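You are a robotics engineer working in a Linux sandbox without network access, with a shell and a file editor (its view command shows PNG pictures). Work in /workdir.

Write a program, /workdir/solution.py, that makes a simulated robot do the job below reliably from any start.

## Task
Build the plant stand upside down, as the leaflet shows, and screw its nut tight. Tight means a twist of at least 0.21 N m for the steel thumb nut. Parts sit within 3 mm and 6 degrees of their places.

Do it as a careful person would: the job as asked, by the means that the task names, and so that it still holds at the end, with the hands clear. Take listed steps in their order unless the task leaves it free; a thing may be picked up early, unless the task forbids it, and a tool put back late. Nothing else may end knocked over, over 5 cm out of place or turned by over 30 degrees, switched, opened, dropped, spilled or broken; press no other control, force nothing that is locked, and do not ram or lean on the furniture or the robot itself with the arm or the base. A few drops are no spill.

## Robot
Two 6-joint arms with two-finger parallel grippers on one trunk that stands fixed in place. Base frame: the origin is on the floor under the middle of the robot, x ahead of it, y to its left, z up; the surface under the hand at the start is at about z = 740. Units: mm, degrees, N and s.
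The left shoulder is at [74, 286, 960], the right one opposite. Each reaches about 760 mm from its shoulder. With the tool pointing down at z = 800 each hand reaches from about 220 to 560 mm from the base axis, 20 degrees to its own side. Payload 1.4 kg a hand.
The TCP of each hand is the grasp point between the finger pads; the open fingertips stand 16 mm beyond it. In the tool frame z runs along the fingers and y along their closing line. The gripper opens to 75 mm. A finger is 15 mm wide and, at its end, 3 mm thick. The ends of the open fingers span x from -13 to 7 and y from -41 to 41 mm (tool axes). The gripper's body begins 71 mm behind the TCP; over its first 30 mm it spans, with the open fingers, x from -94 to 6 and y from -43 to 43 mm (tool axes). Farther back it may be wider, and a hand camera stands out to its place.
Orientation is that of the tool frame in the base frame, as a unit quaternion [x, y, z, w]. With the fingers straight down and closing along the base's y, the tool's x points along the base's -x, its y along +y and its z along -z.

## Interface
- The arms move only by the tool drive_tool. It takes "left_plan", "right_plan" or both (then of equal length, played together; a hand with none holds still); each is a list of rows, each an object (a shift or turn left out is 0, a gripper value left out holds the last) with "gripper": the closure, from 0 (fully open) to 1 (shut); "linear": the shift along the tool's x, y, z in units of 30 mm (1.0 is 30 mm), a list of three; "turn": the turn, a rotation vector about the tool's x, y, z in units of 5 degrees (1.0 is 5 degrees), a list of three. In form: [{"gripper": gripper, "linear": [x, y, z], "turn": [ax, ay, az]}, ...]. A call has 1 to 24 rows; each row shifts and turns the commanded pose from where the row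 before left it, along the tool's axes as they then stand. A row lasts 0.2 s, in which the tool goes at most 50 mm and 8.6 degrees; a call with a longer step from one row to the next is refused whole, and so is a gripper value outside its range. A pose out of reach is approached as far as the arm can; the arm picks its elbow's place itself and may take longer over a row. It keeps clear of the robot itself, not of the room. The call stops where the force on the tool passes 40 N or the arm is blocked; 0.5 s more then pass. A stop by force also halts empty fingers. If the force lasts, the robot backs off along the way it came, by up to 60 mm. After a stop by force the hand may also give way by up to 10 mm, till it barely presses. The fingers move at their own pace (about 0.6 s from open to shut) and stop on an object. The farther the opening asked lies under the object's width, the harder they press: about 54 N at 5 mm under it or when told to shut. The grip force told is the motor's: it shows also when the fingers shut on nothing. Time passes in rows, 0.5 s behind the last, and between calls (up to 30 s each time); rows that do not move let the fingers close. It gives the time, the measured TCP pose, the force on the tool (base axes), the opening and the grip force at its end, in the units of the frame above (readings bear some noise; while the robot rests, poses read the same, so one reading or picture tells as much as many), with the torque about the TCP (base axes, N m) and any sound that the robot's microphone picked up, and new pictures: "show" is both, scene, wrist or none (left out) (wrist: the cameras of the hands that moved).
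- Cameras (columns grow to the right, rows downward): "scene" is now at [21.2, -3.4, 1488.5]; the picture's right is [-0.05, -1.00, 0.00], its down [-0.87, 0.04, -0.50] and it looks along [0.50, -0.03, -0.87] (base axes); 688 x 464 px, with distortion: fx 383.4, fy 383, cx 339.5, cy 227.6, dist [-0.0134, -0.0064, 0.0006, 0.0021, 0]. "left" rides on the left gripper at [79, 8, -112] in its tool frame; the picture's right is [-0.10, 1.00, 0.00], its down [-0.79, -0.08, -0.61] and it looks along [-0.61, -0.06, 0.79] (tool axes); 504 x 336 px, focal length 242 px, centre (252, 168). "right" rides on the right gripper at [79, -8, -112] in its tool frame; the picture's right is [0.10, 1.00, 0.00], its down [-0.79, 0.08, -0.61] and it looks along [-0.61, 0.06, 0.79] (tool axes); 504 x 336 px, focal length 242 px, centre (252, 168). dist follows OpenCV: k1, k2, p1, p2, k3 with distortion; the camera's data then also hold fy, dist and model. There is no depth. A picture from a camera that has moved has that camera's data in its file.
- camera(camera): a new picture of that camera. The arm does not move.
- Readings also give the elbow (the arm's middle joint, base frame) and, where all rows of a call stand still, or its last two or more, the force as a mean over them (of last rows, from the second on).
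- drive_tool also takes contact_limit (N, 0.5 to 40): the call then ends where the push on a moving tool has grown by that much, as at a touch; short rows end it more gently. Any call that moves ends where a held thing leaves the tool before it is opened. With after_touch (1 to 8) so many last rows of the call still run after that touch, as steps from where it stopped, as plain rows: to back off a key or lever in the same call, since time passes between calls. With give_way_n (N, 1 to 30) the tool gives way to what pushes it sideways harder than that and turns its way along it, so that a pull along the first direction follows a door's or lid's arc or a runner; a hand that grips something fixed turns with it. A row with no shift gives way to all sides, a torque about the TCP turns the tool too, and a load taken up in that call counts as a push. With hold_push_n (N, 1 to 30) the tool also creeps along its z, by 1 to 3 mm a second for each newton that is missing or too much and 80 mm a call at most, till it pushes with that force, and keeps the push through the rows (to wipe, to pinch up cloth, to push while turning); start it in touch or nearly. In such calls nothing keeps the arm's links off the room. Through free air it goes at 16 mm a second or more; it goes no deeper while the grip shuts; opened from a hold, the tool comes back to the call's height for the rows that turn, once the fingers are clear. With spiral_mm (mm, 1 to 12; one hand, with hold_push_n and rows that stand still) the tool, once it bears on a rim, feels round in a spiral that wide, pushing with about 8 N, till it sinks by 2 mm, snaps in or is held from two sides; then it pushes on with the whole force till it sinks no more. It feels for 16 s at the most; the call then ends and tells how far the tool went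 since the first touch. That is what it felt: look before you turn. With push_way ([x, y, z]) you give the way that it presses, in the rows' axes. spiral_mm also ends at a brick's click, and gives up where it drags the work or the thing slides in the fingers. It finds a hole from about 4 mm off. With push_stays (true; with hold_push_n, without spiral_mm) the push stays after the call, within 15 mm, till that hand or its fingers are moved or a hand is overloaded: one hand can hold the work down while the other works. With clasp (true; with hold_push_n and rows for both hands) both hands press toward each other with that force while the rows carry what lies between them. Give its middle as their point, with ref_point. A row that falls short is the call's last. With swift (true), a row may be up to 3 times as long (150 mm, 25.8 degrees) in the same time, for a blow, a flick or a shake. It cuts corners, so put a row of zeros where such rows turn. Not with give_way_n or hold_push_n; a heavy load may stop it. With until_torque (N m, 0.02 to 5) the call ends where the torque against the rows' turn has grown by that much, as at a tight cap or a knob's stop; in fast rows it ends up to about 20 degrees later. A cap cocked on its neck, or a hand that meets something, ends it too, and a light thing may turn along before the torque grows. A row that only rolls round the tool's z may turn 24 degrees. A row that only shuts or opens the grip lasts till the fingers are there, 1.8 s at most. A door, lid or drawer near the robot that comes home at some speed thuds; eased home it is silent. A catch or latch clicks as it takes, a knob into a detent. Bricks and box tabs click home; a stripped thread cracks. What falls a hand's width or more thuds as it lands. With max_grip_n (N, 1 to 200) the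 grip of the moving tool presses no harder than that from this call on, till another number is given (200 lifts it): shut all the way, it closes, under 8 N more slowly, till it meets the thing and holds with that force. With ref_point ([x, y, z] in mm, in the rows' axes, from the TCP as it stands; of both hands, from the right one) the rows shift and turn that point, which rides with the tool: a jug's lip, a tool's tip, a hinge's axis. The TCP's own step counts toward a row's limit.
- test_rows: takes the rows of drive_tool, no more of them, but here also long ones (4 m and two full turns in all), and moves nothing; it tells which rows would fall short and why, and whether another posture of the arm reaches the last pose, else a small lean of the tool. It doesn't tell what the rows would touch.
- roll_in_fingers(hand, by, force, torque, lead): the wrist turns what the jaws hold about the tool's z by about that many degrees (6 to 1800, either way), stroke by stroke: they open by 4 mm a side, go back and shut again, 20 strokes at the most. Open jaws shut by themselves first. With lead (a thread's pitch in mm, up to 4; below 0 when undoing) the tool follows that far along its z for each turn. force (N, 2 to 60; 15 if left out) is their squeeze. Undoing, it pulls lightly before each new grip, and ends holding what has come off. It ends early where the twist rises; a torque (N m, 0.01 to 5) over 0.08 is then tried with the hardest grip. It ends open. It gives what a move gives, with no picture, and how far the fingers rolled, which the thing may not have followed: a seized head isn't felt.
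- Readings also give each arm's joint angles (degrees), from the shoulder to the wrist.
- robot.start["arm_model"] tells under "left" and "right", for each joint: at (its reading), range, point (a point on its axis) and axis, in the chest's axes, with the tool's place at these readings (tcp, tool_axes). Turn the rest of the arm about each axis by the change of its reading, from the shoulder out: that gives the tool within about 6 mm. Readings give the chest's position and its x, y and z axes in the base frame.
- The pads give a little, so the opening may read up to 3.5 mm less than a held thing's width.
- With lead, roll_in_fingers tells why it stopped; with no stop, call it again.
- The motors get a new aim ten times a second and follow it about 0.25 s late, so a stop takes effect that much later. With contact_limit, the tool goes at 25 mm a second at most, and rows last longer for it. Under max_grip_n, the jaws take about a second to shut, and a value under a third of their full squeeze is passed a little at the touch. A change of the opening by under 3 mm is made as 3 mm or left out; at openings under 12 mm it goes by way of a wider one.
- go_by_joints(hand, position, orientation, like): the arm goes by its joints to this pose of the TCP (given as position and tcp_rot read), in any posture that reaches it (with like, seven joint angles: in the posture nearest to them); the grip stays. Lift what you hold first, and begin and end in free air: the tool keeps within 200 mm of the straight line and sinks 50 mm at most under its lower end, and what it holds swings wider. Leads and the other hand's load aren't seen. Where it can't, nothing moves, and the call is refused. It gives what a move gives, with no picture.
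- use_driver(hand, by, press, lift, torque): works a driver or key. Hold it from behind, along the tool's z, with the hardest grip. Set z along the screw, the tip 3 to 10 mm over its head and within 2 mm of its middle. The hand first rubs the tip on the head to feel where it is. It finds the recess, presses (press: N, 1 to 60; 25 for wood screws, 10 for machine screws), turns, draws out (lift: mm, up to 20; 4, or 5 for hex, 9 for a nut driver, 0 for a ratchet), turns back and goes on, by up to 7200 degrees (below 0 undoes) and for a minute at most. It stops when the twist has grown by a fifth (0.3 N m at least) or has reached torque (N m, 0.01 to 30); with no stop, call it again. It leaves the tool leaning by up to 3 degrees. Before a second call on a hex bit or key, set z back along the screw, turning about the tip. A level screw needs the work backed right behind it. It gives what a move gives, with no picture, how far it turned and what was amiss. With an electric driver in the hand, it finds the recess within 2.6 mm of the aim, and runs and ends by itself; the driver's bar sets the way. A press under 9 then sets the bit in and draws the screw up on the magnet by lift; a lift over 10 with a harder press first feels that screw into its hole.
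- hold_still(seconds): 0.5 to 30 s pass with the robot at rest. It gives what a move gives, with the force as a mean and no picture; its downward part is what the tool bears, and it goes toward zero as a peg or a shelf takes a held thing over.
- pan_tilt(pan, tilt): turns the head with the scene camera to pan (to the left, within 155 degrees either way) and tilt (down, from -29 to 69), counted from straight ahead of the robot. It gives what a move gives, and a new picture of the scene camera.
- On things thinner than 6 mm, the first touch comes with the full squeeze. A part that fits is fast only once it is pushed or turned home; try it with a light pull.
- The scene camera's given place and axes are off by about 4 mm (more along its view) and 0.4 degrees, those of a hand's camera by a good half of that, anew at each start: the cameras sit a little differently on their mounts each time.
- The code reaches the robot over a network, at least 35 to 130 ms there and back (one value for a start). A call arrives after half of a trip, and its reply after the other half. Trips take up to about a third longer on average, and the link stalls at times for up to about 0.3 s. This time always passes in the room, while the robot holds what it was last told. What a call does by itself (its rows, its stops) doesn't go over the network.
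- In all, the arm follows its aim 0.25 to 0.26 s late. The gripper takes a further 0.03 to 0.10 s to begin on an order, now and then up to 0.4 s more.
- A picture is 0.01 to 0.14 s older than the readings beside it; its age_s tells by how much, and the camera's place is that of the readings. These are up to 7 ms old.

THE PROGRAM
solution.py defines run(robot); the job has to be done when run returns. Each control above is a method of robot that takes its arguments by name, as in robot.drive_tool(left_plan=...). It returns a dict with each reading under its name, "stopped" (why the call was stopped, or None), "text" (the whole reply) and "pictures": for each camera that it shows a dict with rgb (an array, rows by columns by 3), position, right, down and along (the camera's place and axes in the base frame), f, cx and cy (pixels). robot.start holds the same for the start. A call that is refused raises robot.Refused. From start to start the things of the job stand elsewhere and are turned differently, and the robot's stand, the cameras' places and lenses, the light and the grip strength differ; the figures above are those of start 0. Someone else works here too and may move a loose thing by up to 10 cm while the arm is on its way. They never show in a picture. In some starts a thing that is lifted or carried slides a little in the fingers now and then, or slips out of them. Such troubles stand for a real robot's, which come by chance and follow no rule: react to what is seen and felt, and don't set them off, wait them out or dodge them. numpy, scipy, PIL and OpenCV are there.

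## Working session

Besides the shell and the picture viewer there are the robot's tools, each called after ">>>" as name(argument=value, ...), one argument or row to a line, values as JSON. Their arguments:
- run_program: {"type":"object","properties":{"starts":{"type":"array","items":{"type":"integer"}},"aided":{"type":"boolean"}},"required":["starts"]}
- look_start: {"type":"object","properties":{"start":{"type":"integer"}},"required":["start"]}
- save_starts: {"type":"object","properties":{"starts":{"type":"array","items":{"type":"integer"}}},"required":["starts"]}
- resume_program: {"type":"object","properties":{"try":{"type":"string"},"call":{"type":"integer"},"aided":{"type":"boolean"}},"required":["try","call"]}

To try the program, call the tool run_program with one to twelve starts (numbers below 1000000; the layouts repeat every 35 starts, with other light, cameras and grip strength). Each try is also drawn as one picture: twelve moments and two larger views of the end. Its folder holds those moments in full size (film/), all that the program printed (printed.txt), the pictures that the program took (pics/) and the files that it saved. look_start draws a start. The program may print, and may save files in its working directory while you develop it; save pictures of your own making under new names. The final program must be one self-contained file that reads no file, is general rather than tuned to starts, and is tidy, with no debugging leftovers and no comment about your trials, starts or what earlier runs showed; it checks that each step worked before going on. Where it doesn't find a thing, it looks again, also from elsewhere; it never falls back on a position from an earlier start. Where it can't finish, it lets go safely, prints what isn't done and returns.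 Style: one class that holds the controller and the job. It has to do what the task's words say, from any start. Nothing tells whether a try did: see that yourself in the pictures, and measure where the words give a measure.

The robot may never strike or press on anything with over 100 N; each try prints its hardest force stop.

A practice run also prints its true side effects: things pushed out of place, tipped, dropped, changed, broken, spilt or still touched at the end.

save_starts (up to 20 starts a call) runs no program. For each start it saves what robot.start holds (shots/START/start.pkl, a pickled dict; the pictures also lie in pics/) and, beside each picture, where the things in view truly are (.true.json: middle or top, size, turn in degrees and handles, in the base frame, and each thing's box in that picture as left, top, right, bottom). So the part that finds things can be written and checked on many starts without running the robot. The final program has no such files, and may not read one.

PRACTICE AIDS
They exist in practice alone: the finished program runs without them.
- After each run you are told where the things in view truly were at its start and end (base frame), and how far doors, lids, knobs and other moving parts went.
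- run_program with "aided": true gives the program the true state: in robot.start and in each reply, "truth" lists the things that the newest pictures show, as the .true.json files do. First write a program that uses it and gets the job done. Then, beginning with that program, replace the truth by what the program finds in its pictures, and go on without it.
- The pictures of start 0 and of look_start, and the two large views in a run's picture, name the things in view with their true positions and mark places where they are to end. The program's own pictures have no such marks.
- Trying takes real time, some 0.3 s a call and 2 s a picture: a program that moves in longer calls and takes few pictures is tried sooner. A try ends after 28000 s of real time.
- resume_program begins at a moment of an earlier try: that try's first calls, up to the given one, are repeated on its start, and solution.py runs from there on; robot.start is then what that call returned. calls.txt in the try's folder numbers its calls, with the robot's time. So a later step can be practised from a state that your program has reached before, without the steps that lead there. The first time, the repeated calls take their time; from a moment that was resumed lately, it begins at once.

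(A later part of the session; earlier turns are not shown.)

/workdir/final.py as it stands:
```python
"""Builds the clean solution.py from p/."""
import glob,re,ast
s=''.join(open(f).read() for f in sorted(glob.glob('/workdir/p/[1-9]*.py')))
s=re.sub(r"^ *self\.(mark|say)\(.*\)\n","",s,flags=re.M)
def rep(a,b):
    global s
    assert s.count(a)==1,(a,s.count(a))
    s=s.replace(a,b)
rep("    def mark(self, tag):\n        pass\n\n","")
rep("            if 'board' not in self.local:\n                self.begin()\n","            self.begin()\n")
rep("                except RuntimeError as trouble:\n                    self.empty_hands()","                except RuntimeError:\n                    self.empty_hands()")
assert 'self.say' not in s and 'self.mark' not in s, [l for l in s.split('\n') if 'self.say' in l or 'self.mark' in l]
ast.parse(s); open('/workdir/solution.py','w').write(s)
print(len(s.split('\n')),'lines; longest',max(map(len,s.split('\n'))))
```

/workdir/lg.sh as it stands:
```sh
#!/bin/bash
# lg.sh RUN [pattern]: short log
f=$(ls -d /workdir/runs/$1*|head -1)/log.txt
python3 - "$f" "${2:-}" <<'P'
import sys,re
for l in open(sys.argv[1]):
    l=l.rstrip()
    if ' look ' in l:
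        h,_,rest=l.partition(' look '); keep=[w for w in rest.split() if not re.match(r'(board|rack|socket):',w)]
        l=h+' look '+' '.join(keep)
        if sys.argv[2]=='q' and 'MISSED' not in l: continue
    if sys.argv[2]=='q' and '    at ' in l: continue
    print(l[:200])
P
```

>>> run_program(
  starts=[293,294,295,296,297,298,299,300,301,302,303,304],
)

```text
start 293: the program ran to its end; ended at 922 s after 756 calls; force stops 0; side effects: none; picture: runs/042_start293/film.png
truly, at the start (base frame, mm): round stand top middle [528.0, -14.0, 839.0], turned -90.0 degrees; maple cleat middle [329.0, 152.0, 761.0], turned -82.0 degrees; turned pillar middle [529.0, 342.0, 815.0], turned -54.0 degrees; curved walnut leg middle [513.0, -184.0, 810.0], turned 0.0 degrees; curved walnut leg middle [513.0, -240.0, 810.0], turned 0.0 degrees; curved walnut leg middle [513.0, -296.0, 810.0], turned 0.0 degrees; curved walnut leg middle [513.0, -352.0, 810.0], turned 0.0 degrees; brass leg plate middle [601.0, 126.0, 758.0], turned -114.0 degrees; steel thumb nut middle [417.0, 383.0, 760.0], turned -77.0 degrees; plant stand board middle [488.0, -15.0, 746.0], turned -90.0 degrees; leg holder middle [488.0, -269.0, 768.0], turned -90.0 degrees; pillar holder middle [568.0, 276.0, 763.0], turned -90.0 degrees
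truly, at the end (base frame, mm): round stand top middle [379.0, -28.0, 839.0], turned 29.0 degrees; maple cleat middle [379.0, -29.0, 777.0], turned 29.0 degrees; turned pillar middle [379.0, -28.0, 833.0], turned 28.0 degrees; curved walnut leg middle [322.0, -58.0, 904.0], turned -152.0 degrees; curved walnut leg middle [349.0, 29.0, 904.0], turned 118.0 degrees; curved walnut leg middle [436.0, 1.0, 904.0], turned 28.0 degrees; curved walnut leg middle [409.0, -86.0, 904.0], turned -62.0 degrees; brass leg plate middle [378.0, -29.0, 903.0], turned 174.0 degrees; steel thumb nut middle [379.0, -28.0, 917.0], turned -167.0 degrees; leg holder middle [488.0, -269.0, 768.0], turned -90.0 degrees
The stand is built, and its nut took a twist of 0.36 N m.
fitted ['cleat', 'pillar', 'leg1', 'leg2', 'leg3', 'leg4', 'plate', 'nut'] real 1416s cpu 112s

start 294: the program ran to its end; ended at 1028 s after 722 calls; force stops 0; side effects: none; picture: runs/042_start294/film.png
truly, at the start (base frame, mm): round stand top middle [343.0, -124.0, 839.0], turned 104.0 degrees; maple cleat middle [371.0, 101.0, 761.0], turned 136.0 degrees; turned pillar middle [459.0, 377.0, 763.0], turned -96.0 degrees; curved walnut leg middle [453.0, -276.0, 810.0], turned 0.0 degrees; curved walnut leg middle [453.0, -332.0, 810.0], turned 0.0 degrees; curved walnut leg middle [453.0, -388.0, 810.0], turned 0.0 degrees; curved walnut leg middle [453.0, -444.0, 810.0], turned 0.0 degrees; brass leg plate middle [504.0, -115.0, 758.0], turned -10.0 degrees; steel thumb nut middle [302.0, 282.0, 760.0], turned -157.0 degrees; plant stand board middle [429.0, -106.0, 746.0], turned -90.0 degrees; leg holder middle [428.0, -360.0, 768.0], turned -90.0 degrees; pillar holder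 middle [509.0, 184.0, 763.0], turned -90.0 degrees
truly, at the end (base frame, mm): round stand top middle [365.0, -1.0, 839.0], turned -146.0 degrees; maple cleat middle [366.0, -1.0, 777.0], turned -147.0 degrees; turned pillar middle [366.0, -1.0, 833.0], turned -149.0 degrees; curved walnut leg middle [332.0, 55.0, 904.0], turned 121.0 degrees; curved walnut leg middle [310.0, -34.0, 904.0], turned -149.0 degrees; curved walnut leg middle [421.0, 33.0, 904.0], turned 31.0 degrees; curved walnut leg middle [399.0, -56.0, 904.0], turned -59.0 degrees; brass leg plate middle [365.0, -1.0, 903.0], turned -171.0 degrees; steel thumb nut middle [365.0, -1.0, 917.0], turned 11.0 degrees; leg holder middle [428.0, -360.0, 768.0], turned -90.0 degrees
The stand is built, and its nut took a twist of 0.36 N m.
fitted ['cleat', 'pillar', 'leg1', 'leg2', 'leg3', 'leg4', 'plate', 'nut'] real 1579s cpu 135s

start 295: the program ran to its end; ended at 1136 s after 739 calls; force stops 0; side effects: none; picture: runs/042_start295/film.png
truly, at the start (base frame, mm): round stand top middle [427.0, 59.0, 839.0], turned -90.0 degrees; maple cleat middle [250.0, 271.0, 761.0], turned -104.0 degrees; turned pillar middle [472.0, 452.0, 815.0], turned -59.0 degrees; curved walnut leg middle [413.0, -111.0, 810.0], turned 0.0 degrees; curved walnut leg middle [413.0, -167.0, 810.0], turned 0.0 degrees; curved walnut leg middle [413.0, -223.0, 810.0], turned 0.0 degrees; curved walnut leg middle [414.0, -279.0, 810.0], turned 0.0 degrees; brass leg plate middle [456.0, 229.0, 758.0], turned -90.0 degrees; steel thumb nut middle [336.0, 437.0, 760.0], turned -95.0 degrees; leg holder middle [388.0, -195.0, 768.0], turned -90.0 degrees; pillar holder middle [465.0, 350.0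, 763.0], turned -90.0 degrees; plant stand board middle [387.0, 59.0, 746.0], turned -90.0 degrees; plant stand leaflet middle [681.0, 156.0, 873.0], turned -95.0 degrees
truly, at the end (base frame, mm): round stand top middle [297.0, 36.0, 839.0], turned 67.0 degrees; maple cleat middle [297.0, 36.0, 777.0], turned 66.0 degrees; turned pillar middle [297.0, 36.0, 833.0], turned 65.0 degrees; curved walnut leg middle [238.0, 64.0, 904.0], turned 155.0 degrees; curved walnut leg middle [269.0, -22.0, 904.0], turned -115.0 degrees; curved walnut leg middle [355.0, 8.0, 904.0], turned -25.0 degrees; curved walnut leg middle [324.0, 94.0, 904.0], turned 65.0 degrees; brass leg plate middle [297.0, 36.0, 903.0], turned -98.0 degrees; steel thumb nut middle [297.0, 36.0, 917.0], turned 173.0 degrees; pillar holder middle [466.0, 350.0, 763.0], turned -90.0 degrees; leg holder middle [388.0, -196.0, 768.0], turned -90.0 degrees
The stand is built, and its nut took a twist of 0.37 N m.
fitted ['cleat', 'pillar', 'leg1', 'leg2', 'leg3', 'leg4', 'plate', 'nut'] real 1813s cpu 158s

start 296: the program ran to its end; ended at 971 s after 643 calls; force stops 0; side effects: none; picture: runs/042_start296/film.png
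truly, at the start (base frame, mm): round stand top middle [346.0, 9.0, 839.0], turned -66.0 degrees; maple cleat middle [280.0, 302.0, 761.0], turned -92.0 degrees; turned pillar middle [448.0, 349.0, 815.0], turned 87.0 degrees; curved walnut leg middle [453.0, -170.0, 810.0], turned -1.0 degrees; curved walnut leg middle [452.0, -226.0, 810.0], turned -1.0 degrees; curved walnut leg middle [451.0, -282.0, 810.0], turned -1.0 degrees; curved walnut leg middle [451.0, -338.0, 810.0], turned -1.0 degrees; brass leg plate middle [543.0, -77.0, 758.0], turned 18.0 degrees; steel thumb nut middle [360.0, 379.0, 760.0], turned 30.0 degrees; leg holder middle [427.0, -253.0, 768.0], turned -91.0 degrees; plant stand board middle [431.0, 1.0, 746.0], turned -91.0 degrees; pillar holder middle [515.0, 289.0, 763.0], turned -91.0 degrees
truly, at the end (base frame, mm): round stand top middle [351.0, 1.0, 839.0], turned 100.0 degrees; maple cleat middle [351.0, 1.0, 777.0], turned -80.0 degrees; turned pillar middle [351.0, 1.0, 833.0], turned -172.0 degrees; curved walnut leg middle [360.0, -63.0, 904.0], turned -82.0 degrees; curved walnut leg middle [287.0, -8.0, 904.0], turned -172.0 degrees; curved walnut leg middle [415.0, 10.0, 904.0], turned 8.0 degrees; curved walnut leg middle [343.0, 65.0, 904.0], turned 98.0 degrees; brass leg plate middle [351.0, 1.0, 903.0], turned -17.0 degrees; steel thumb nut middle [351.0, 1.0, 917.0], turned 142.0 degrees; leg holder middle [427.0, -253.0, 768.0], turned -91.0 degrees; pillar holder middle [515.0, 290.0, 763.0], turned -91.0 degrees
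The stand is built, and its nut took a twist of 0.39 N m.
fitted ['cleat', 'pillar', 'leg1', 'leg2', 'leg3', 'leg4', 'plate', 'nut'] real 1548s cpu 128s

start 297: the program ran to its end; ended at 966 s after 743 calls; force stops 0; side effects: none; picture: runs/042_start297/film.png
truly, at the start (base frame, mm): round stand top middle [525.0, 40.0, 839.0], turned -87.0 degrees; maple cleat middle [361.0, 205.0, 761.0], turned 122.0 degrees; curved walnut leg middle [517.0, -130.0, 810.0], turned 3.0 degrees; curved walnut leg middle [519.0, -186.0, 810.0], turned 3.0 degrees; curved walnut leg middle [522.0, -242.0, 810.0], turned 3.0 degrees; curved walnut leg middle [524.0, -298.0, 810.0], turned 3.0 degrees; brass leg plate middle [582.0, 204.0, 758.0], turned -92.0 degrees; steel thumb nut middle [368.0, 402.0, 760.0], turned -29.0 degrees; pillar holder middle [552.0, 332.0, 763.0], turned -87.0 degrees; plant stand board middle [485.0, 39.0, 746.0], turned -87.0 degrees; leg holder middle [496.0, -215.0, 768.0], turned -87.0 degrees
truly, at the end (base frame, mm): round stand top middle [380.0, -5.0, 839.0], turned 64.0 degrees; maple cleat middle [380.0, -6.0, 777.0], turned -117.0 degrees; turned pillar middle [380.0, -5.0, 833.0], turned -119.0 degrees; curved walnut leg middle [323.0, 26.0, 904.0], turned 151.0 degrees; curved walnut leg middle [348.0, -62.0, 904.0], turned -119.0 degrees; curved walnut leg middle [411.0, 51.0, 904.0], turned 61.0 degrees; curved walnut leg middle [436.0, -37.0, 904.0], turned -29.0 degrees; brass leg plate middle [380.0, -5.0, 903.0], turned -113.0 degrees; steel thumb nut middle [380.0, -5.0, 917.0], turned -100.0 degrees; leg holder middle [495.0, -215.0, 768.0], turned -87.0 degrees; pillar holder middle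 [552.0, 332.0, 763.0], turned -87.0 degrees
The stand is built, and its nut took a twist of 0.35 N m.
fitted ['cleat', 'pillar', 'leg1', 'leg2', 'leg3', 'leg4', 'plate', 'nut'] real 1544s cpu 122s

start 298: the program ran to its end; ended at 955 s after 678 calls; force stops 0; side effects: none; picture: runs/042_start298/film.png
truly, at the start (base frame, mm): round stand top middle [478.0, 45.0, 839.0], turned -89.0 degrees; maple cleat middle [301.0, 223.0, 761.0], turned -3.0 degrees; turned pillar middle [438.0, 403.0, 815.0], turned 157.0 degrees; curved walnut leg middle [467.0, -126.0, 810.0], turned 1.0 degrees; curved walnut leg middle [468.0, -182.0, 810.0], turned 1.0 degrees; curved walnut leg middle [470.0, -238.0, 810.0], turned 1.0 degrees; curved walnut leg middle [471.0, -294.0, 810.0], turned 1.0 degrees; brass leg plate middle [583.0, 179.0, 758.0], turned -89.0 degrees; steel thumb nut middle [310.0, 355.0, 760.0], turned 82.0 degrees; leg holder middle [444.0, -210.0, 768.0], turned -89.0 degrees; plant stand board middle [438.0, 44.0, 746.0], turned -89.0 degrees; pillar holder middle [511.0, 336.0, 763.0], turned -89.0 degrees
truly, at the end (base frame, mm): round stand top middle [342.0, 22.0, 839.0], turned 92.0 degrees; maple cleat middle [343.0, 22.0, 777.0], turned -88.0 degrees; turned pillar middle [343.0, 22.0, 833.0], turned -90.0 degrees; curved walnut leg middle [278.0, 22.0, 904.0], turned 180.0 degrees; curved walnut leg middle [342.0, -43.0, 904.0], turned -90.0 degrees; curved walnut leg middle [407.0, 21.0, 904.0], turned 0.0 degrees; curved walnut leg middle [343.0, 86.0, 904.0], turned 90.0 degrees; brass leg plate middle [342.0, 22.0, 903.0], turned -180.0 degrees; steel thumb nut middle [342.0, 22.0, 917.0],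 turned 74.0 degrees; pillar holder middle [511.0, 336.0, 763.0], turned -89.0 degrees; leg holder middle [444.0, -210.0, 768.0], turned -89.0 degrees
The stand is built, and its nut took a twist of 0.35 N m.
fitted ['cleat', 'pillar', 'leg1', 'leg2', 'leg3', 'leg4', 'plate', 'nut'] real 1517s cpu 113s

start 299: the program ran to its end; ended at 976 s after 672 calls; force stops 0; side effects: none; picture: runs/042_start299/film.png
truly, at the start (base frame, mm): round stand top middle [526.0, 23.0, 839.0], turned -89.0 degrees; maple cleat middle [326.0, 75.0, 761.0], turned -95.0 degrees; turned pillar middle [432.0, 355.0, 775.0], turned -74.0 degrees; curved walnut leg middle [513.0, -147.0, 810.0], turned 1.0 degrees; curved walnut leg middle [514.0, -203.0, 810.0], turned 1.0 degrees; curved walnut leg middle [515.0, -259.0, 810.0], turned 1.0 degrees; curved walnut leg middle [516.0, -315.0, 810.0], turned 1.0 degrees; brass leg plate middle [547.0, 179.0, 758.0], turned -23.0 degrees; steel thumb nut middle [439.0, 313.0, 760.0], turned 153.0 degrees; plant stand board middle [486.0, 22.0, 746.0], turned -89.0 degrees; leg holder middle [489.0, -232.0, 768.0], turned -89.0 degrees; pillar holder middle [561.0, 313.0, 763.0], turned -89.0 degrees
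truly, at the end (base frame, mm): round stand top middle [379.0, -15.0, 839.0], turned 68.0 degrees; maple cleat middle [379.0, -16.0, 777.0], turned 67.0 degrees; turned pillar middle [379.0, -16.0, 833.0], turned 155.0 degrees; curved walnut leg middle [320.0, 11.0, 904.0], turned 155.0 degrees; curved walnut leg middle [352.0, -74.0, 904.0], turned -115.0 degrees; curved walnut leg middle [406.0, 43.0, 904.0], turned 65.0 degrees; curved walnut leg middle [438.0, -43.0, 904.0], turned -25.0 degrees; brass leg plate middle [379.0, -16.0, 903.0], turned -67.0 degrees; steel thumb nut middle [379.0, -15.0, 917.0], turned 51.0 degrees; leg holder middle [489.0, -232.0, 768.0], turned -89.0 degrees; pillar holder middle [561.0, 313.0, 763.0], turned -89.0 degrees
The stand is built, and its nut took a twist of 0.41 N m.
fitted ['cleat', 'pillar', 'leg1', 'leg2', 'leg3', 'leg4', 'plate', 'nut'] real 1510s cpu 118s

start 300: the program ran to its end; ended at 1034 s after 699 calls; force stops 0; side effects: none; picture: runs/042_start300/film.png
truly, at the start (base frame, mm): round stand top middle [429.0, -37.0, 839.0], turned -89.0 degrees; maple cleat middle [258.0, 11.0, 761.0], turned -115.0 degrees; turned pillar middle [332.0, 197.0, 775.0], turned 96.0 degrees; curved walnut leg middle [415.0, -207.0, 810.0], turned 1.0 degrees; curved walnut leg middle [415.0, -263.0, 810.0], turned 1.0 degrees; curved walnut leg middle [416.0, -319.0, 810.0], turned 1.0 degrees; curved walnut leg middle [417.0, -375.0, 810.0], turned 1.0 degrees; brass leg plate middle [522.0, 136.0, 758.0], turned 34.0 degrees; steel thumb nut middle [486.0, 331.0, 760.0], turned 20.0 degrees; leg holder middle [391.0, -291.0, 768.0], turned -89.0 degrees; plant stand board middle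 [389.0, -37.0, 746.0], turned -89.0 degrees; pillar holder middle [465.0, 254.0, 763.0], turned -89.0 degrees; plant stand leaflet middle [677.0, -42.0, 873.0], turned -90.0 degrees
truly, at the end (base frame, mm): round stand top middle [328.0, 16.0, 839.0], turned 86.0 degrees; maple cleat middle [328.0, 15.0, 777.0], turned 86.0 degrees; turned pillar middle [328.0, 15.0, 833.0], turned -6.0 degrees; curved walnut leg middle [321.0, -49.0, 904.0], turned -96.0 degrees; curved walnut leg middle [264.0, 23.0, 904.0], turned 174.0 degrees; curved walnut leg middle [393.0, 8.0, 904.0], turned -6.0 degrees; curved walnut leg middle [336.0, 80.0, 904.0], turned 84.0 degrees; brass leg plate middle [328.0, 16.0, 903.0], turned -5.0 degrees; steel thumb nut middle [328.0, 16.0, 917.0], turned -98.0 degrees; leg holder middle [391.0, -291.0, 768.0], turned -89.0 degrees; pillar holder middle [466.0, 254.0, 763.0], turned -89.0 degrees
The stand is built, and its nut took a twist of 0.35 N m.
fitted ['cleat', 'pillar', 'leg1', 'leg2', 'leg3', 'leg4', 'plate', 'nut'] real 1586s cpu 126s

start 301: the program ran to its end; ended at 857 s after 617 calls; force stops 0; side effects: none; picture: runs/042_start301/film.png
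truly, at the start (base frame, mm): round stand top middle [305.0, -43.0, 839.0], turned -131.0 degrees; maple cleat middle [301.0, 178.0, 761.0], turned -117.0 degrees; turned pillar middle [481.0, 336.0, 815.0], turned 29.0 degrees; curved walnut leg middle [427.0, -217.0, 810.0], turned 0.0 degrees; curved walnut leg middle [427.0, -273.0, 810.0], turned 0.0 degrees; curved walnut leg middle [427.0, -329.0, 810.0], turned 0.0 degrees; curved walnut leg middle [427.0, -385.0, 810.0], turned 0.0 degrees; brass leg plate middle [511.0, 128.0, 758.0], turned 134.0 degrees; steel thumb nut middle [389.0, 211.0, 760.0], turned 154.0 degrees; plant stand board middle [403.0, -47.0, 746.0], turned -90.0 degrees; leg holder middle [402.0, -301.0, 768.0], turned -90.0 degrees; pillar holder middle [483.0, 243.0, 763.0], turned -90.0 degrees; plant stand leaflet middle [688.0, -65.0, 873.0], turned -93.0 degrees
truly, at the end (base frame, mm): round stand top middle [314.0, -30.0, 839.0], turned -60.0 degrees; maple cleat middle [314.0, -30.0, 777.0], turned 119.0 degrees; turned pillar middle [314.0, -30.0, 833.0], turned 117.0 degrees; curved walnut leg middle [284.0, 28.0, 904.0], turned 117.0 degrees; curved walnut leg middle [256.0, -59.0, 904.0], turned -153.0 degrees; curved walnut leg middle [371.0, -1.0, 904.0], turned 27.0 degrees; curved walnut leg middle [343.0, -88.0, 904.0], turned -63.0 degrees; brass leg plate middle [314.0, -30.0, 903.0], turned 72.0 degrees; steel thumb nut middle [314.0, -30.0, 917.0], turned 11.0 degrees; leg holder middle [402.0, -300.0, 768.0], turned -90.0 degrees; pillar holder middle [483.0, 243.0, 763.0], turned -90.0 degrees
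The stand is built, and its nut took a twist of 0.36 N m.
fitted ['cleat', 'pillar', 'leg1', 'leg2', 'leg3', 'leg4', 'plate', 'nut'] real 1371s cpu 97s

start 302: the program ran to its end; ended at 1022 s after 694 calls; force stops 0; side effects: none; picture: runs/042_start302/film.png
truly, at the start (base frame, mm): round stand top middle [525.0, 30.0, 839.0], turned -90.0 degrees; maple cleat middle [374.0, 86.0, 761.0], turned -76.0 degrees; turned pillar middle [542.0, 382.0, 815.0], turned -108.0 degrees; curved walnut leg middle [509.0, -140.0, 810.0], turned 0.0 degrees; curved walnut leg middle [509.0, -196.0, 810.0], turned 0.0 degrees; curved walnut leg middle [509.0, -252.0, 810.0], turned 0.0 degrees; curved walnut leg middle [509.0, -308.0, 810.0], turned 0.0 degrees; brass leg plate middle [614.0, 190.0, 758.0], turned 129.0 degrees; steel thumb nut middle [432.0, 443.0, 752.0], turned 108.0 degrees; leg holder middle [484.0, -224.0, 768.0], turned -90.0 degrees; plant stand board middle [485.0, 30.0, 746.0], turned -90.0 degrees; pillar holder middle [565.0, 320.0, 763.0], turned -90.0 degrees
truly, at the end (base frame, mm): round stand top middle [383.0, -4.0, 839.0], turned -48.0 degrees; maple cleat middle [383.0, -4.0, 777.0], turned -48.0 degrees; turned pillar middle [383.0, -4.0, 833.0], turned -140.0 degrees; curved walnut leg middle [341.0, 45.0, 904.0], turned 130.0 degrees; curved walnut leg middle [432.0, 37.0, 904.0], turned 40.0 degrees; curved walnut leg middle [333.0, -46.0, 904.0], turned -140.0 degrees; curved walnut leg middle [424.0, -54.0, 904.0], turned -50.0 degrees; brass leg plate middle [382.0, -4.0, 903.0], turned 80.0 degrees; steel thumb nut middle [383.0, -4.0, 917.0], turned 174.0 degrees; leg holder middle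 [484.0, -224.0, 768.0], turned -90.0 degrees
The stand is built, and its nut took a twist of 0.41 N m.
fitted ['cleat', 'pillar', 'leg1', 'leg2', 'leg3', 'leg4', 'plate', 'nut'] real 1580s cpu 136s

start 303: the program ran to its end; ended at 1007 s after 761 calls; force stops 0; side effects: none; picture: runs/042_start303/film.png
truly, at the start (base frame, mm): round stand top middle [530.0, -76.0, 839.0], turned -91.0 degrees; maple cleat middle [371.0, 20.0, 761.0], turned -58.0 degrees; turned pillar middle [452.0, 351.0, 803.0], turned 30.0 degrees; curved walnut leg middle [510.0, -245.0, 810.0], turned -1.0 degrees; curved walnut leg middle [509.0, -301.0, 810.0], turned -1.0 degrees; curved walnut leg middle [508.0, -357.0, 810.0], turned -1.0 degrees; curved walnut leg middle [507.0, -413.0, 810.0], turned -1.0 degrees; brass leg plate middle [625.0, 75.0, 758.0], turned -116.0 degrees; steel thumb nut middle [375.0, 204.0, 760.0], turned -162.0 degrees; leg holder middle [483.0, -329.0, 768.0], turned -91.0 degrees; pillar holder middle [576.0, 213.0, 763.0], turned -91.0 degrees
truly, at the end (base frame, mm): round stand top middle [382.0, -85.0, 839.0], turned 32.0 degrees; maple cleat middle [382.0, -85.0, 777.0], turned 32.0 degrees; turned pillar middle [382.0, -85.0, 833.0], turned 120.0 degrees; curved walnut leg middle [349.0, -29.0, 904.0], turned 120.0 degrees; curved walnut leg middle [326.0, -118.0, 904.0], turned -150.0 degrees; curved walnut leg middle [438.0, -53.0, 904.0], turned 30.0 degrees; curved walnut leg middle [415.0, -141.0, 904.0], turned -60.0 degrees; brass leg plate middle [382.0, -85.0, 903.0], turned -174.0 degrees; steel thumb nut middle [382.0, -85.0, 917.0], turned 130.0 degrees; leg holder middle [483.0, -329.0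, 768.0], turned -91.0 degrees
The stand is built, and its nut took a twist of 0.39 N m.
fitted ['cleat', 'pillar', 'leg1', 'leg2', 'leg3', 'leg4', 'plate', 'nut'] real 1571s cpu 116s

start 304: the program ran to its end; ended at 949 s after 589 calls; force stops 0; side effects: none; picture: runs/042_start304/film.png
truly, at the start (base frame, mm): round stand top middle [425.0, 30.0, 839.0], turned -90.0 degrees; maple cleat middle [288.0, 194.0, 761.0], turned -166.0 degrees; turned pillar middle [320.0, 374.0, 815.0], turned 139.0 degrees; curved walnut leg middle [409.0, -140.0, 810.0], turned 0.0 degrees; curved walnut leg middle [409.0, -196.0, 810.0], turned 0.0 degrees; curved walnut leg middle [409.0, -252.0, 810.0], turned 0.0 degrees; curved walnut leg middle [409.0, -308.0, 810.0], turned 0.0 degrees; brass leg plate middle [512.0, 189.0, 758.0], turned -123.0 degrees; steel thumb nut middle [439.0, 409.0, 760.0], turned 3.0 degrees; leg holder middle [384.0, -224.0, 768.0], turned -90.0 degrees; plant stand board middle [385.0, 30.0, 746.0], turned -90.0 degrees; pillar holder middle [465.0, 320.0, 763.0], turned -90.0 degrees; plant stand leaflet middle [684.0, 42.0, 873.0], turned -88.0 degrees
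truly, at the end (base frame, mm): round stand top middle [318.0, 28.0, 839.0], turned 95.0 degrees; maple cleat middle [319.0, 28.0, 777.0], turned 95.0 degrees; turned pillar middle [319.0, 28.0, 833.0], turned 3.0 degrees; curved walnut leg middle [322.0, -37.0, 904.0], turned -87.0 degrees; curved walnut leg middle [254.0, 25.0, 904.0], turned -177.0 degrees; curved walnut leg middle [383.0, 31.0, 904.0], turned 3.0 degrees; curved walnut leg middle [316.0, 93.0, 904.0], turned 93.0 degrees; brass leg plate middle [318.0, 28.0, 903.0], turned -180.0 degrees; steel thumb nut middle [318.0, 28.0, 917.0], turned 111.0 degrees; leg holder middle [384.0, -224.0, 768.0], turned -90.0 degrees; pillar holder middle [465.0, 320.0, 763.0], turned -90.0 degrees
The stand is built, and its nut took a twist of 0.38 N m.
fitted ['cleat', 'pillar', 'leg1', 'leg2', 'leg3', 'leg4', 'plate', 'nut'] real 1463s cpu 116s
```

```bash
cd /workdir; cat ev.sh; ./ev.sh 042 | grep -v '^$' | cut -c1-420
```

```text
#!/bin/bash
# ev.sh RUNPREFIX: notable events of each start
for d in /workdir/runs/$1*; do echo "== $(basename $d)"; grep -E "took False|enter .* False|SLID|PUT OFF|FAILED|locate .* False|shove|put down|move part|left the tool|thud|STOPPED|Traceback|stopped" $d/log.txt | sed -E 's/ +/ /g; s/\[ /[/g' | cut -c1-${2:-70} | tr '\n' ';' | cut -c1-${3:-900}; echo; done
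== 042_start293
 [39] drive_tool: stopped in row 9 (right hand): the held thing left t;
== 042_start294
 [70] drive_tool: stopped in row 6 (left hand): the held thing left th;[162 272s] enter leg1 False;[213 340s] SLID leg2 left [-0.2 0.7 4.4 -0.7 2.9 -0.4];[471 665s] enter nut False;[478 679s] SLID nut right [1.7 -0.1 -3.1 0.4 0.6 -0.1];
== 042_start295
[126 185s] SLID leg1 left [0.2 -0.1 2.6 -0.4 6.7 0.5];[127 185s] SLID leg1 right [-0.2 -0.2 -3.4 0.5 -8.1 0.7];[286 416s] enter leg3 False;[408 619s] enter leg4 False;[433 664s] enter leg4 False;
== 042_start296
[89 156s] SLID pillar left [2. 0.1 3. -0.3 -0.2 0. ];[173 253s] SLID leg2 right [6.2 0. 11.9 -0.3 6.7 0.1];[251 374s] SLID leg3 right [1.2 0.5 7.2 -0.9 1.9 -0.6];[252 376s] TRAVEL FAILED left [199.2 22.4 970.4];[352 519s] TRAVEL FAILED left [244.2 497.4 1010. ];
== 042_start297
 [32] drive_tool: stopped in row 5 (left hand): the held thing left th; [150] drive_tool: stopped in row 6 (left hand): the held thing left t;[203 292s] SLID leg1 right [-1.2 0.8 8.3 -0.1 -1. -0.2];[365 505s] SLID leg4 right [2.5 -0.2 2.3 -0.5 -3.1 0. ];[367 512s] SLID leg4 left [-0.3 0.6 5. -1.4 3.7 -1.7];
== 042_start298
== 042_start299
[149 246s] SLID leg1 left [1.1 0.4 4. -0.3 3.9 -0.8];
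== 042_start300
[116 174s] SLID pillar left [-6.2 0.1 -0.6 0.3 8.1 0.7];[154 229s] SLID leg1 right [5.4 -0.1 9.2 0.1 1.5 0.3];[343 495s] SLID leg4 right [4.2 -0.1 4.9 0.1 5.3 0.4]; [435] drive_tool: stopped in row 5 (left hand): the held thing left t;
== 042_start301
[140 202s] SLID leg1 left [0.6 0.2 1. -0.9 3.2 -0.2];[198 271s] SLID leg2 left [-0.8 -0.1 4.2 0.4 3.2 0.3];
== 042_start302
[289 416s] enter leg3 False;
== 042_start303
[459 625s] enter nut False;
== 042_start304
```

```bash
cd /workdir; ./lg.sh 042_start295 q | awk -F'[][ ]' '$2>=370 && $2<=470' | cut -c1-200; echo; ./lg.sh 042_start296 q | awk -F'[][ ]' '($2>=240 && $2<=262)||($2>=345&&$2<=360)' | cut -c1-200
```

```text
[372 553s]  stand at [291.9  23.9 751.2] -58
[372 553s] take leg4 right lean 18 [19.9  0.  36.3]
[379 562s]  took True gap 13.3 [-0.8 -0.  -0.1  0.  -0.3  0. ]
[381 564s] MARK leg4_held
[387 578s] MARK leg4_gate
[408 619s] enter leg4 False
[412 622s] MARK leg4_gate
[433 664s] enter leg4 False
[437 667s] MARK leg4_gate
[456 701s] enter leg4 True
[465 710s] leg4 seated at [-0.7  0.2 -0.5] False
[465 710s] MARK leg4_done
[469 721s] find plate True [456.5 231.8 751.2] yaw -1 tilt 1 plate:0.81/163/1
[469 721s] locate plate True
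[469 721s] take plate left lean 0 [-0.  0. 20.]

[245 357s]  took True gap 13.2 [ 0.6  0.   1.4  0.   0.3 -0. ]
[247 359s] MARK leg3_held
[251 374s] SLID leg3 right [ 1.2  0.5  7.2 -0.9  1.9 -0.6]
[252 376s] TRAVEL FAILED left [199.2  22.4 970.4]
[257 393s] MARK leg3_gate
[352 519s] leg4 seated at [-0.6 -0.5 -0.5] False
[352 519s] MARK leg4_done
[352 519s] TRAVEL FAILED left [ 244.2  497.4 1010. ]
[357 530s] find plate True [543.  -78.1 751.5] yaw -2 tilt 0 plate:0.86/164/0
[357 530s] locate plate True
[357 530s] take plate right lean 25 [-3.7 -2.1 21.5]
```

```bash
cd /workdir; awk -F'[][ ]' '$2>=384 && $2<=458' runs/042_start295/log.txt | cut -c1-190 | head -70; ls runs/042_start295/ov | tr '\n' ' ' | tail -c 500
```

```text
[385 576s] look right doubt 0.6 board:0.91/35/0 socket:0.82/124/1 top:0.65/28/1 pillar:0.82/103/4 leg1:0.73/211/22 leg3:0.73/151/10 leg4:0.73/105/4 nut:0.80/29/0 
[387 578s] look scene  board:0.76/120/0 rack:0.79/26/0 socket:0.79/144/0 top:0.59/124/0 cleat:0.75/80/0 pillar:0.80/88/1 leg1:0.77/63/1 leg2:0.86/27/0 plate:0.85/30/0 nut:0.89/25/0 
[387 578s] MARK leg4_gate
[388 584s]    at [ 0.4 -0.9  6.5 -0.3  0.   0.1] want [0.5 0.  6. ] push 0.0
[389 584s] look right doubt 0.4 board:0.90/34/0 socket:0.81/87/1 top:0.61/28/1 pillar:0.86/136/2 leg1:0.74/227/3 leg2:0.97/14/0 leg3:0.68/171/6 leg4:0.79/130/0 plate:0.89/20/1 nut:0.80/29/0 
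[390 584s] look scene  board:0.77/119/0 socket:0.79/144/0 top:0.60/118/0 cleat:0.74/81/0 pillar:0.78/71/0 leg1:0.78/63/1 leg2:0.87/13/0 plate:0.85/34/0 nut:0.89/25/0 
[391 587s]    at [ 1.5  0.1 -1.8 -0.3  0.   0.1] want [ 0.4 -0.  -5. ] push 1.5
[392 590s]    at [ 0.5 -0.5 -1.9 -0.7  0.1  0.1] want [-0.5 -0.1 -4.8] push 2.5
[393 592s]    at [-1.4 -0.7 -1.5 -0.6  0.1  0.1] want [-0.5 -0.1 -5. ] push 1.5
[394 595s]    at [-0.9 -1.  -1.7 -0.3  0.2 -0.4] want [ 0.3  0.2 -4.5] push 2.5
[395 596s]    at [-0.6 -0.7  7.7 -0.1  0.3 -0.2] want [ 0.5 -0.   6. ] push 0.0
[396 596s] look right doubt 0.5 board:0.91/34/2 socket:0.81/89/1 top:0.58/28/0 pillar:0.87/134/1 leg1:0.74/230/1 leg2:0.97/14/0 leg3:0.69/167/1 leg4:0.79/130/0 plate:0.91/16/0 nut:0.81/29/0 
[397 596s] look scene  board:0.76/119/0 socket:0.79/144/0 top:0.59/118/0 cleat:0.75/81/0 pillar:0.78/70/0 leg1:0.76/63/3 leg2:0.86/13/0 plate:0.85/35/0 nut:0.90/25/0 
[398 599s]    at [ 0.7 -0.2 -2.4 -0.5 -0.1 -0.1] want [ 0.2  0.1 -5. ] push 1.5
[399 602s]    at [ 0.8 -0.  -2.4 -0.6 -0.3  0.2] want [-0.2  1.  -5.4] push 2.5
[400 604s]    at [ 0.2  1.3 -2.1 -0.2 -0.2  0.1] want [-0.2  1.  -4.9] push 1.5
[401 607s]    at [-0.3  0.2 -2.3 -0.3  0.  -0.3] want [ 0.2 -1.1 -5.1] push 2.5
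[402 608s]    at [-0.2  1.4  3.5  0.1  0.1 -0.2] want [ 0.4 -0.   6. ] push 0.0
[403 608s] look right doubt 0.5 board:0.91/34/0 socket:0.79/85/0 top:0.65/30/0 pillar:0.86/144/1 leg1:0.73/238/2 leg2:0.97/18/0 leg3:0.69/172/1 leg4:0.78/129/1 plate:0.90/18/0 nut:0.79/30/0 
[404 608s] look scene  board:0.76/120/0 socket:0.79/144/0 top:0.58/118/0 cleat:0.74/80/0 pillar:0.76/63/0 leg1:0.78/59/2 leg2:0.83/13/0 plate:0.85/40/0 nut:0.89/25/0 
[405 611s]    at [ 0.2 -0.7 -2.  -0.2 -0.2 -0. ] want [ 0.2 -1.1 -5. ] push 1.5
[406 614s]    at [-0.  -0.8 -2.1  0.  -0.1  0.2] want [ 1.  -1.6 -5. ] push 2.5
[407 617s]    at [ 0.6 -2.  -1.7 -0.4 -0.3 -0. ] want [ 1.  -1.6 -5. ] push 1.5
[408 619s]    at [-0.4 -2.4 -1.9 -0.7 -0.1  0.2] want [-0.9  0.9 -4.7] push 2.5
[408 619s] enter leg4 False
[409 621s]    at [-1.6 -1.7 18.3 -0.5  0.   0.6] want [-0.5 -2.4 20. ] push 0.0
[410 622s]    at [-0.7 -0.  27.6 -0.2 -0.3  0. ] want [-0. -0. 28.] push 0.0
[411 622s] look right doubt 0.5 board:0.91/36/0 socket:0.82/117/1 top:0.67/26/0 pillar:0.84/101/1 leg1:0.75/215/1 leg3:0.73/145/2 leg4:0.80/135/0 nut:0.75/29/0 
[412 622s] look scene  board:0.77/121/0 rack:0.80/31/0 socket:0.80/144/0 top:0.58/124/0 cleat:0.74/80/0 pillar:0.80/84/1 leg1:0.78/62/1 leg2:0.83/26/0 plate:0.85/34/0 nut:0.89/25/0 
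[412 622s] MARK leg4_gate
[413 628s]    at [ 2.2 -0.2  8.7 -0.2 -0.2 -0.1] want [ 0.5 -0.   6. ] push 0.0
[414 628s] look right doubt 0.4 board:0.90/35/0 socket:0.81/95/0 top:0.65/25/0 pillar:0.85/132/1 leg1:0.73/220/0 leg3:0.66/178/4 leg4:0.78/133/0 plate:0.91/17/0 nut:0.81/29/0 
[415 628s] look scene  board:0.77/120/0 socket:0.79/144/0 top:0.58/121/0 cleat:0.74/80/0 pillar:0.78/73/0 leg1:0.78/62/0 leg2:0.85/16/0 plate:0.86/36/0 nut:0.89/25/0 
[416 631s]    at [ 1.7 -0.3 -2.3 -0.2 -0.1 -0.1] want [ 0.4  0.  -5. ] push 1.5
[417 634s]    at [ 1.3 -0.4 -2.3 -0.3  0.   0.1] want [-0.6  0.2 -5.3] push 2.5
[418 637s]    at [-2.1 -0.2 -2.5 -0.1  0.   0. ] want [-0.6  0.2 -5. ] push 1.5
[419 639s]    at [-1.  -1.5 -2.5 -0.5  0.  -0.4] want [ 0.5  0.2 -5.5] push 2.5
[420 640s]    at [-0.8 -1.6  9.4 -0.2  0.2 -0.2] want [0.5 0.  6. ] push 0.0
[421 640s] look right doubt 0.5 board:0.92/35/1 socket:0.82/92/0 top:0.57/27/0 pillar:0.87/135/1 leg1:0.74/225/1 leg2:0.97/14/0 leg3:0.69/189/1 leg4:0.74/101/0 plate:0.91/20/1 nut:0.76/29/0 
[422 640s] look scene  board:0.77/120/0 socket:0.79/144/0 top:0.59/120/0 cleat:0.76/80/0 pillar:0.78/73/0 leg1:0.78/62/1 leg2:0.86/16/0 plate:0.85/37/0 nut:0.89/25/0 
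[423 644s]    at [-0.7 -1.  -2.4 -0.4  0.1 -0.3] want [ 0.4  0.2 -5. ] push 1.5
[424 646s]    at [-0.5 -0.9 -2.3 -0.5 -0.  -0.2] want [ 0.7  0.9 -5.4] push 2.5
[425 649s]    at [-1.  -0.  -2.  -0.3  0.1 -0.2] want [ 0.7  0.9 -5. ] push 1.5
[426 652s]    at [-0.5 -0.4 -2.4 -0.4  0.1 -0.3] want [ 1.   1.  -4.9] push 2.5
[427 653s]    at [-0.7  0.6  5.  -0.1  0.2 -0.3] want [ 0.5 -0.   6. ] push 0.0
[428 653s] look right doubt 0.5 board:0.91/34/0 socket:0.82/89/1 top:0.58/30/0 pillar:0.85/143/1 leg1:0.74/235/1 leg2:0.97/17/0 leg3:0.69/186/1 leg4:0.78/127/1 plate:0.88/18/1 nut:0.81/30/0 
[429 653s] look scene  board:0.76/120/0 socket:0.79/144/0 top:0.59/118/0 cleat:0.75/80/0 pillar:0.77/65/0 leg1:0.77/61/1 leg2:0.84/13/0 plate:0.85/40/0 nut:0.89/25/0 
[430 656s]    at [ 1.   0.7 -2.2 -0.5 -0.3 -0.1] want [ 1.1  1.  -5. ] push 1.5
[431 659s]    at [ 0.9  0.8 -2.6 -0.2 -0.1  0. ] want [ 0.9  0.1 -5.2] push 2.5
[432 661s]    at [ 1.6  0.5 -2.2 -0.3 -0.3  0. ] want [ 1.   0.1 -5. ] push 1.5
[433 664s]    at [ 1.4  0.  -2.3 -0.  -0.   0.1] want [ 0.8 -0.4 -5.2] push 2.5
[433 664s] enter leg4 False
[434 666s]    at [ 1.3  0.6 19.3  0.1  0.   0.2] want [ 1.4  0.  20. ] push 0.0
[435 667s]    at [-0.   0.8 25.9  0.2  0.1  0.2] want [ 0. -0. 28.] push 0.0
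[436 667s] look right doubt 0.5 board:0.93/36/0 socket:0.81/113/1 top:0.63/26/0 pillar:0.84/103/1 leg1:0.76/211/0 leg3:0.73/146/1 leg4:0.81/135/0 nut:0.83/29/0 
[437 667s] look scene  board:0.77/120/0 rack:0.79/25/0 socket:0.79/144/0 top:0.59/123/0 cleat:0.74/80/0 pillar:0.79/82/0 leg1:0.78/62/0 leg2:0.85/24/0 plate:0.84/31/0 nut:0.89/25/0 
[437 667s] MARK leg4_gate
[438 671s]    at [ 0.1 -0.6  6.  -0.1 -0.2 -0. ] want [0.5 0.  6.1] push 0.0
[439 671s] look right doubt 0.4 board:0.91/35/1 socket:0.82/83/0 top:0.64/30/0 pillar:0.87/137/1 leg1:0.73/230/1 leg2:0.98/15/0 leg3:0.69/188/3 leg4:0.75/99/0 plate:0.84/24/0 nut:0.80/30/0 
[440 671s] look scene  board:0.77/120/0 socket:0.79/144/0 top:0.59/119/0 cleat:0.73/80/0 pillar:0.78/69/0 leg1:0.78/62/0 leg2:0.86/15/0 plate:0.85/40/0 nut:0.90/25/0 
[441 675s]    at [-0.2 -0.3 -2.8  0.   0.   0.1] want [ 0.4 -0.  -5. ] push 1.5
[442 677s]    at [-0.3 -0.6 -3.  -0.1  0.  -0.4] want [ 1.1  0.5 -5.8] push 2.5
[443 680s]    at [-0.2 -0.9 -2.8 -0.3 -0.1 -0.2] want [ 1.1  0.5 -4.9] push 1.5
[444 682s]    at [ 0.  -0.6 -2.9 -0.4  0.  -0.1] want [ 1.8  1.  -5.8] push 2.5
[445 684s]    at [ 0.6 -0.5  7.7 -0.  -0.1 -0.1] want [ 0.5 -0.   6. ] push 0.0
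[446 684s] look right doubt 0.5 board:0.90/34/0 socket:0.81/85/1 top:0.65/28/1 pillar:0.87/135/1 leg1:0.73/227/1 leg2:0.98/14/0 leg3:0.69/192/1 leg4:0.80/129/0 plate:0.86/27/1 nut:0.77/29/0 
[447 684s] look scene  board:0.76/120/0 socket:0.79/144/0 top:0.59/120/0 cleat:0.74/80/0 pillar:0.79/72/0 leg1:0.78/62/1 leg2:0.86/16/0 plate:0.86/40/0 nut:0.88/25/0 
[448 686s]    at [ 2.   1.  -2.8 -0.1 -0.2 -0.3] want [ 1.8  1.  -5. ] push 1.5
[449 689s]    at [ 1.9  0.4 -2.7 -0.3 -0.2 -0.1] want [ 1.2  0.8 -5.8] push 2.5
[450 692s]    at [ 1.7  1.5 -2.7 -0.  -0.1 -0. ] want [ 1.2  0.8 -5. ] push 1.5
jpg 437.jpg 439.jpg 440.jpg 446.jpg 447.jpg 453.jpg 454.jpg 464.jpg 465.jpg 469.jpg 472.jpg 474.jpg 478.jpg 480.jpg 483.jpg 486.jpg 487.jpg 504.jpg 505.jpg 509.jpg 511.jpg 514.jpg 516.jpg 520.jpg 522.jpg 524.jpg 527.jpg 528.jpg 547.jpg 548.jpg 554.jpg 555.jpg 558.jpg 559.jpg 569.jpg 570.jpg 582.jpg 583.jpg 594.jpg 595.jpg 605.jpg 606.jpg 616.jpg 617.jpg 627.jpg 628.jpg 638.jpg 639.jpg 649.jpg 650.jpg 660.jpg 661.jpg 671.jpg 672.jpg 683.jpg 684.jpg 694.jpg 695.jpg 705.jpg 706.jpg 724.jpg 725.jpg 
```

```bash
cd /workdir; python final.py; cmp solution.py clean_042.py && echo same
```

```text
2564 lines; longest 120
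same
```

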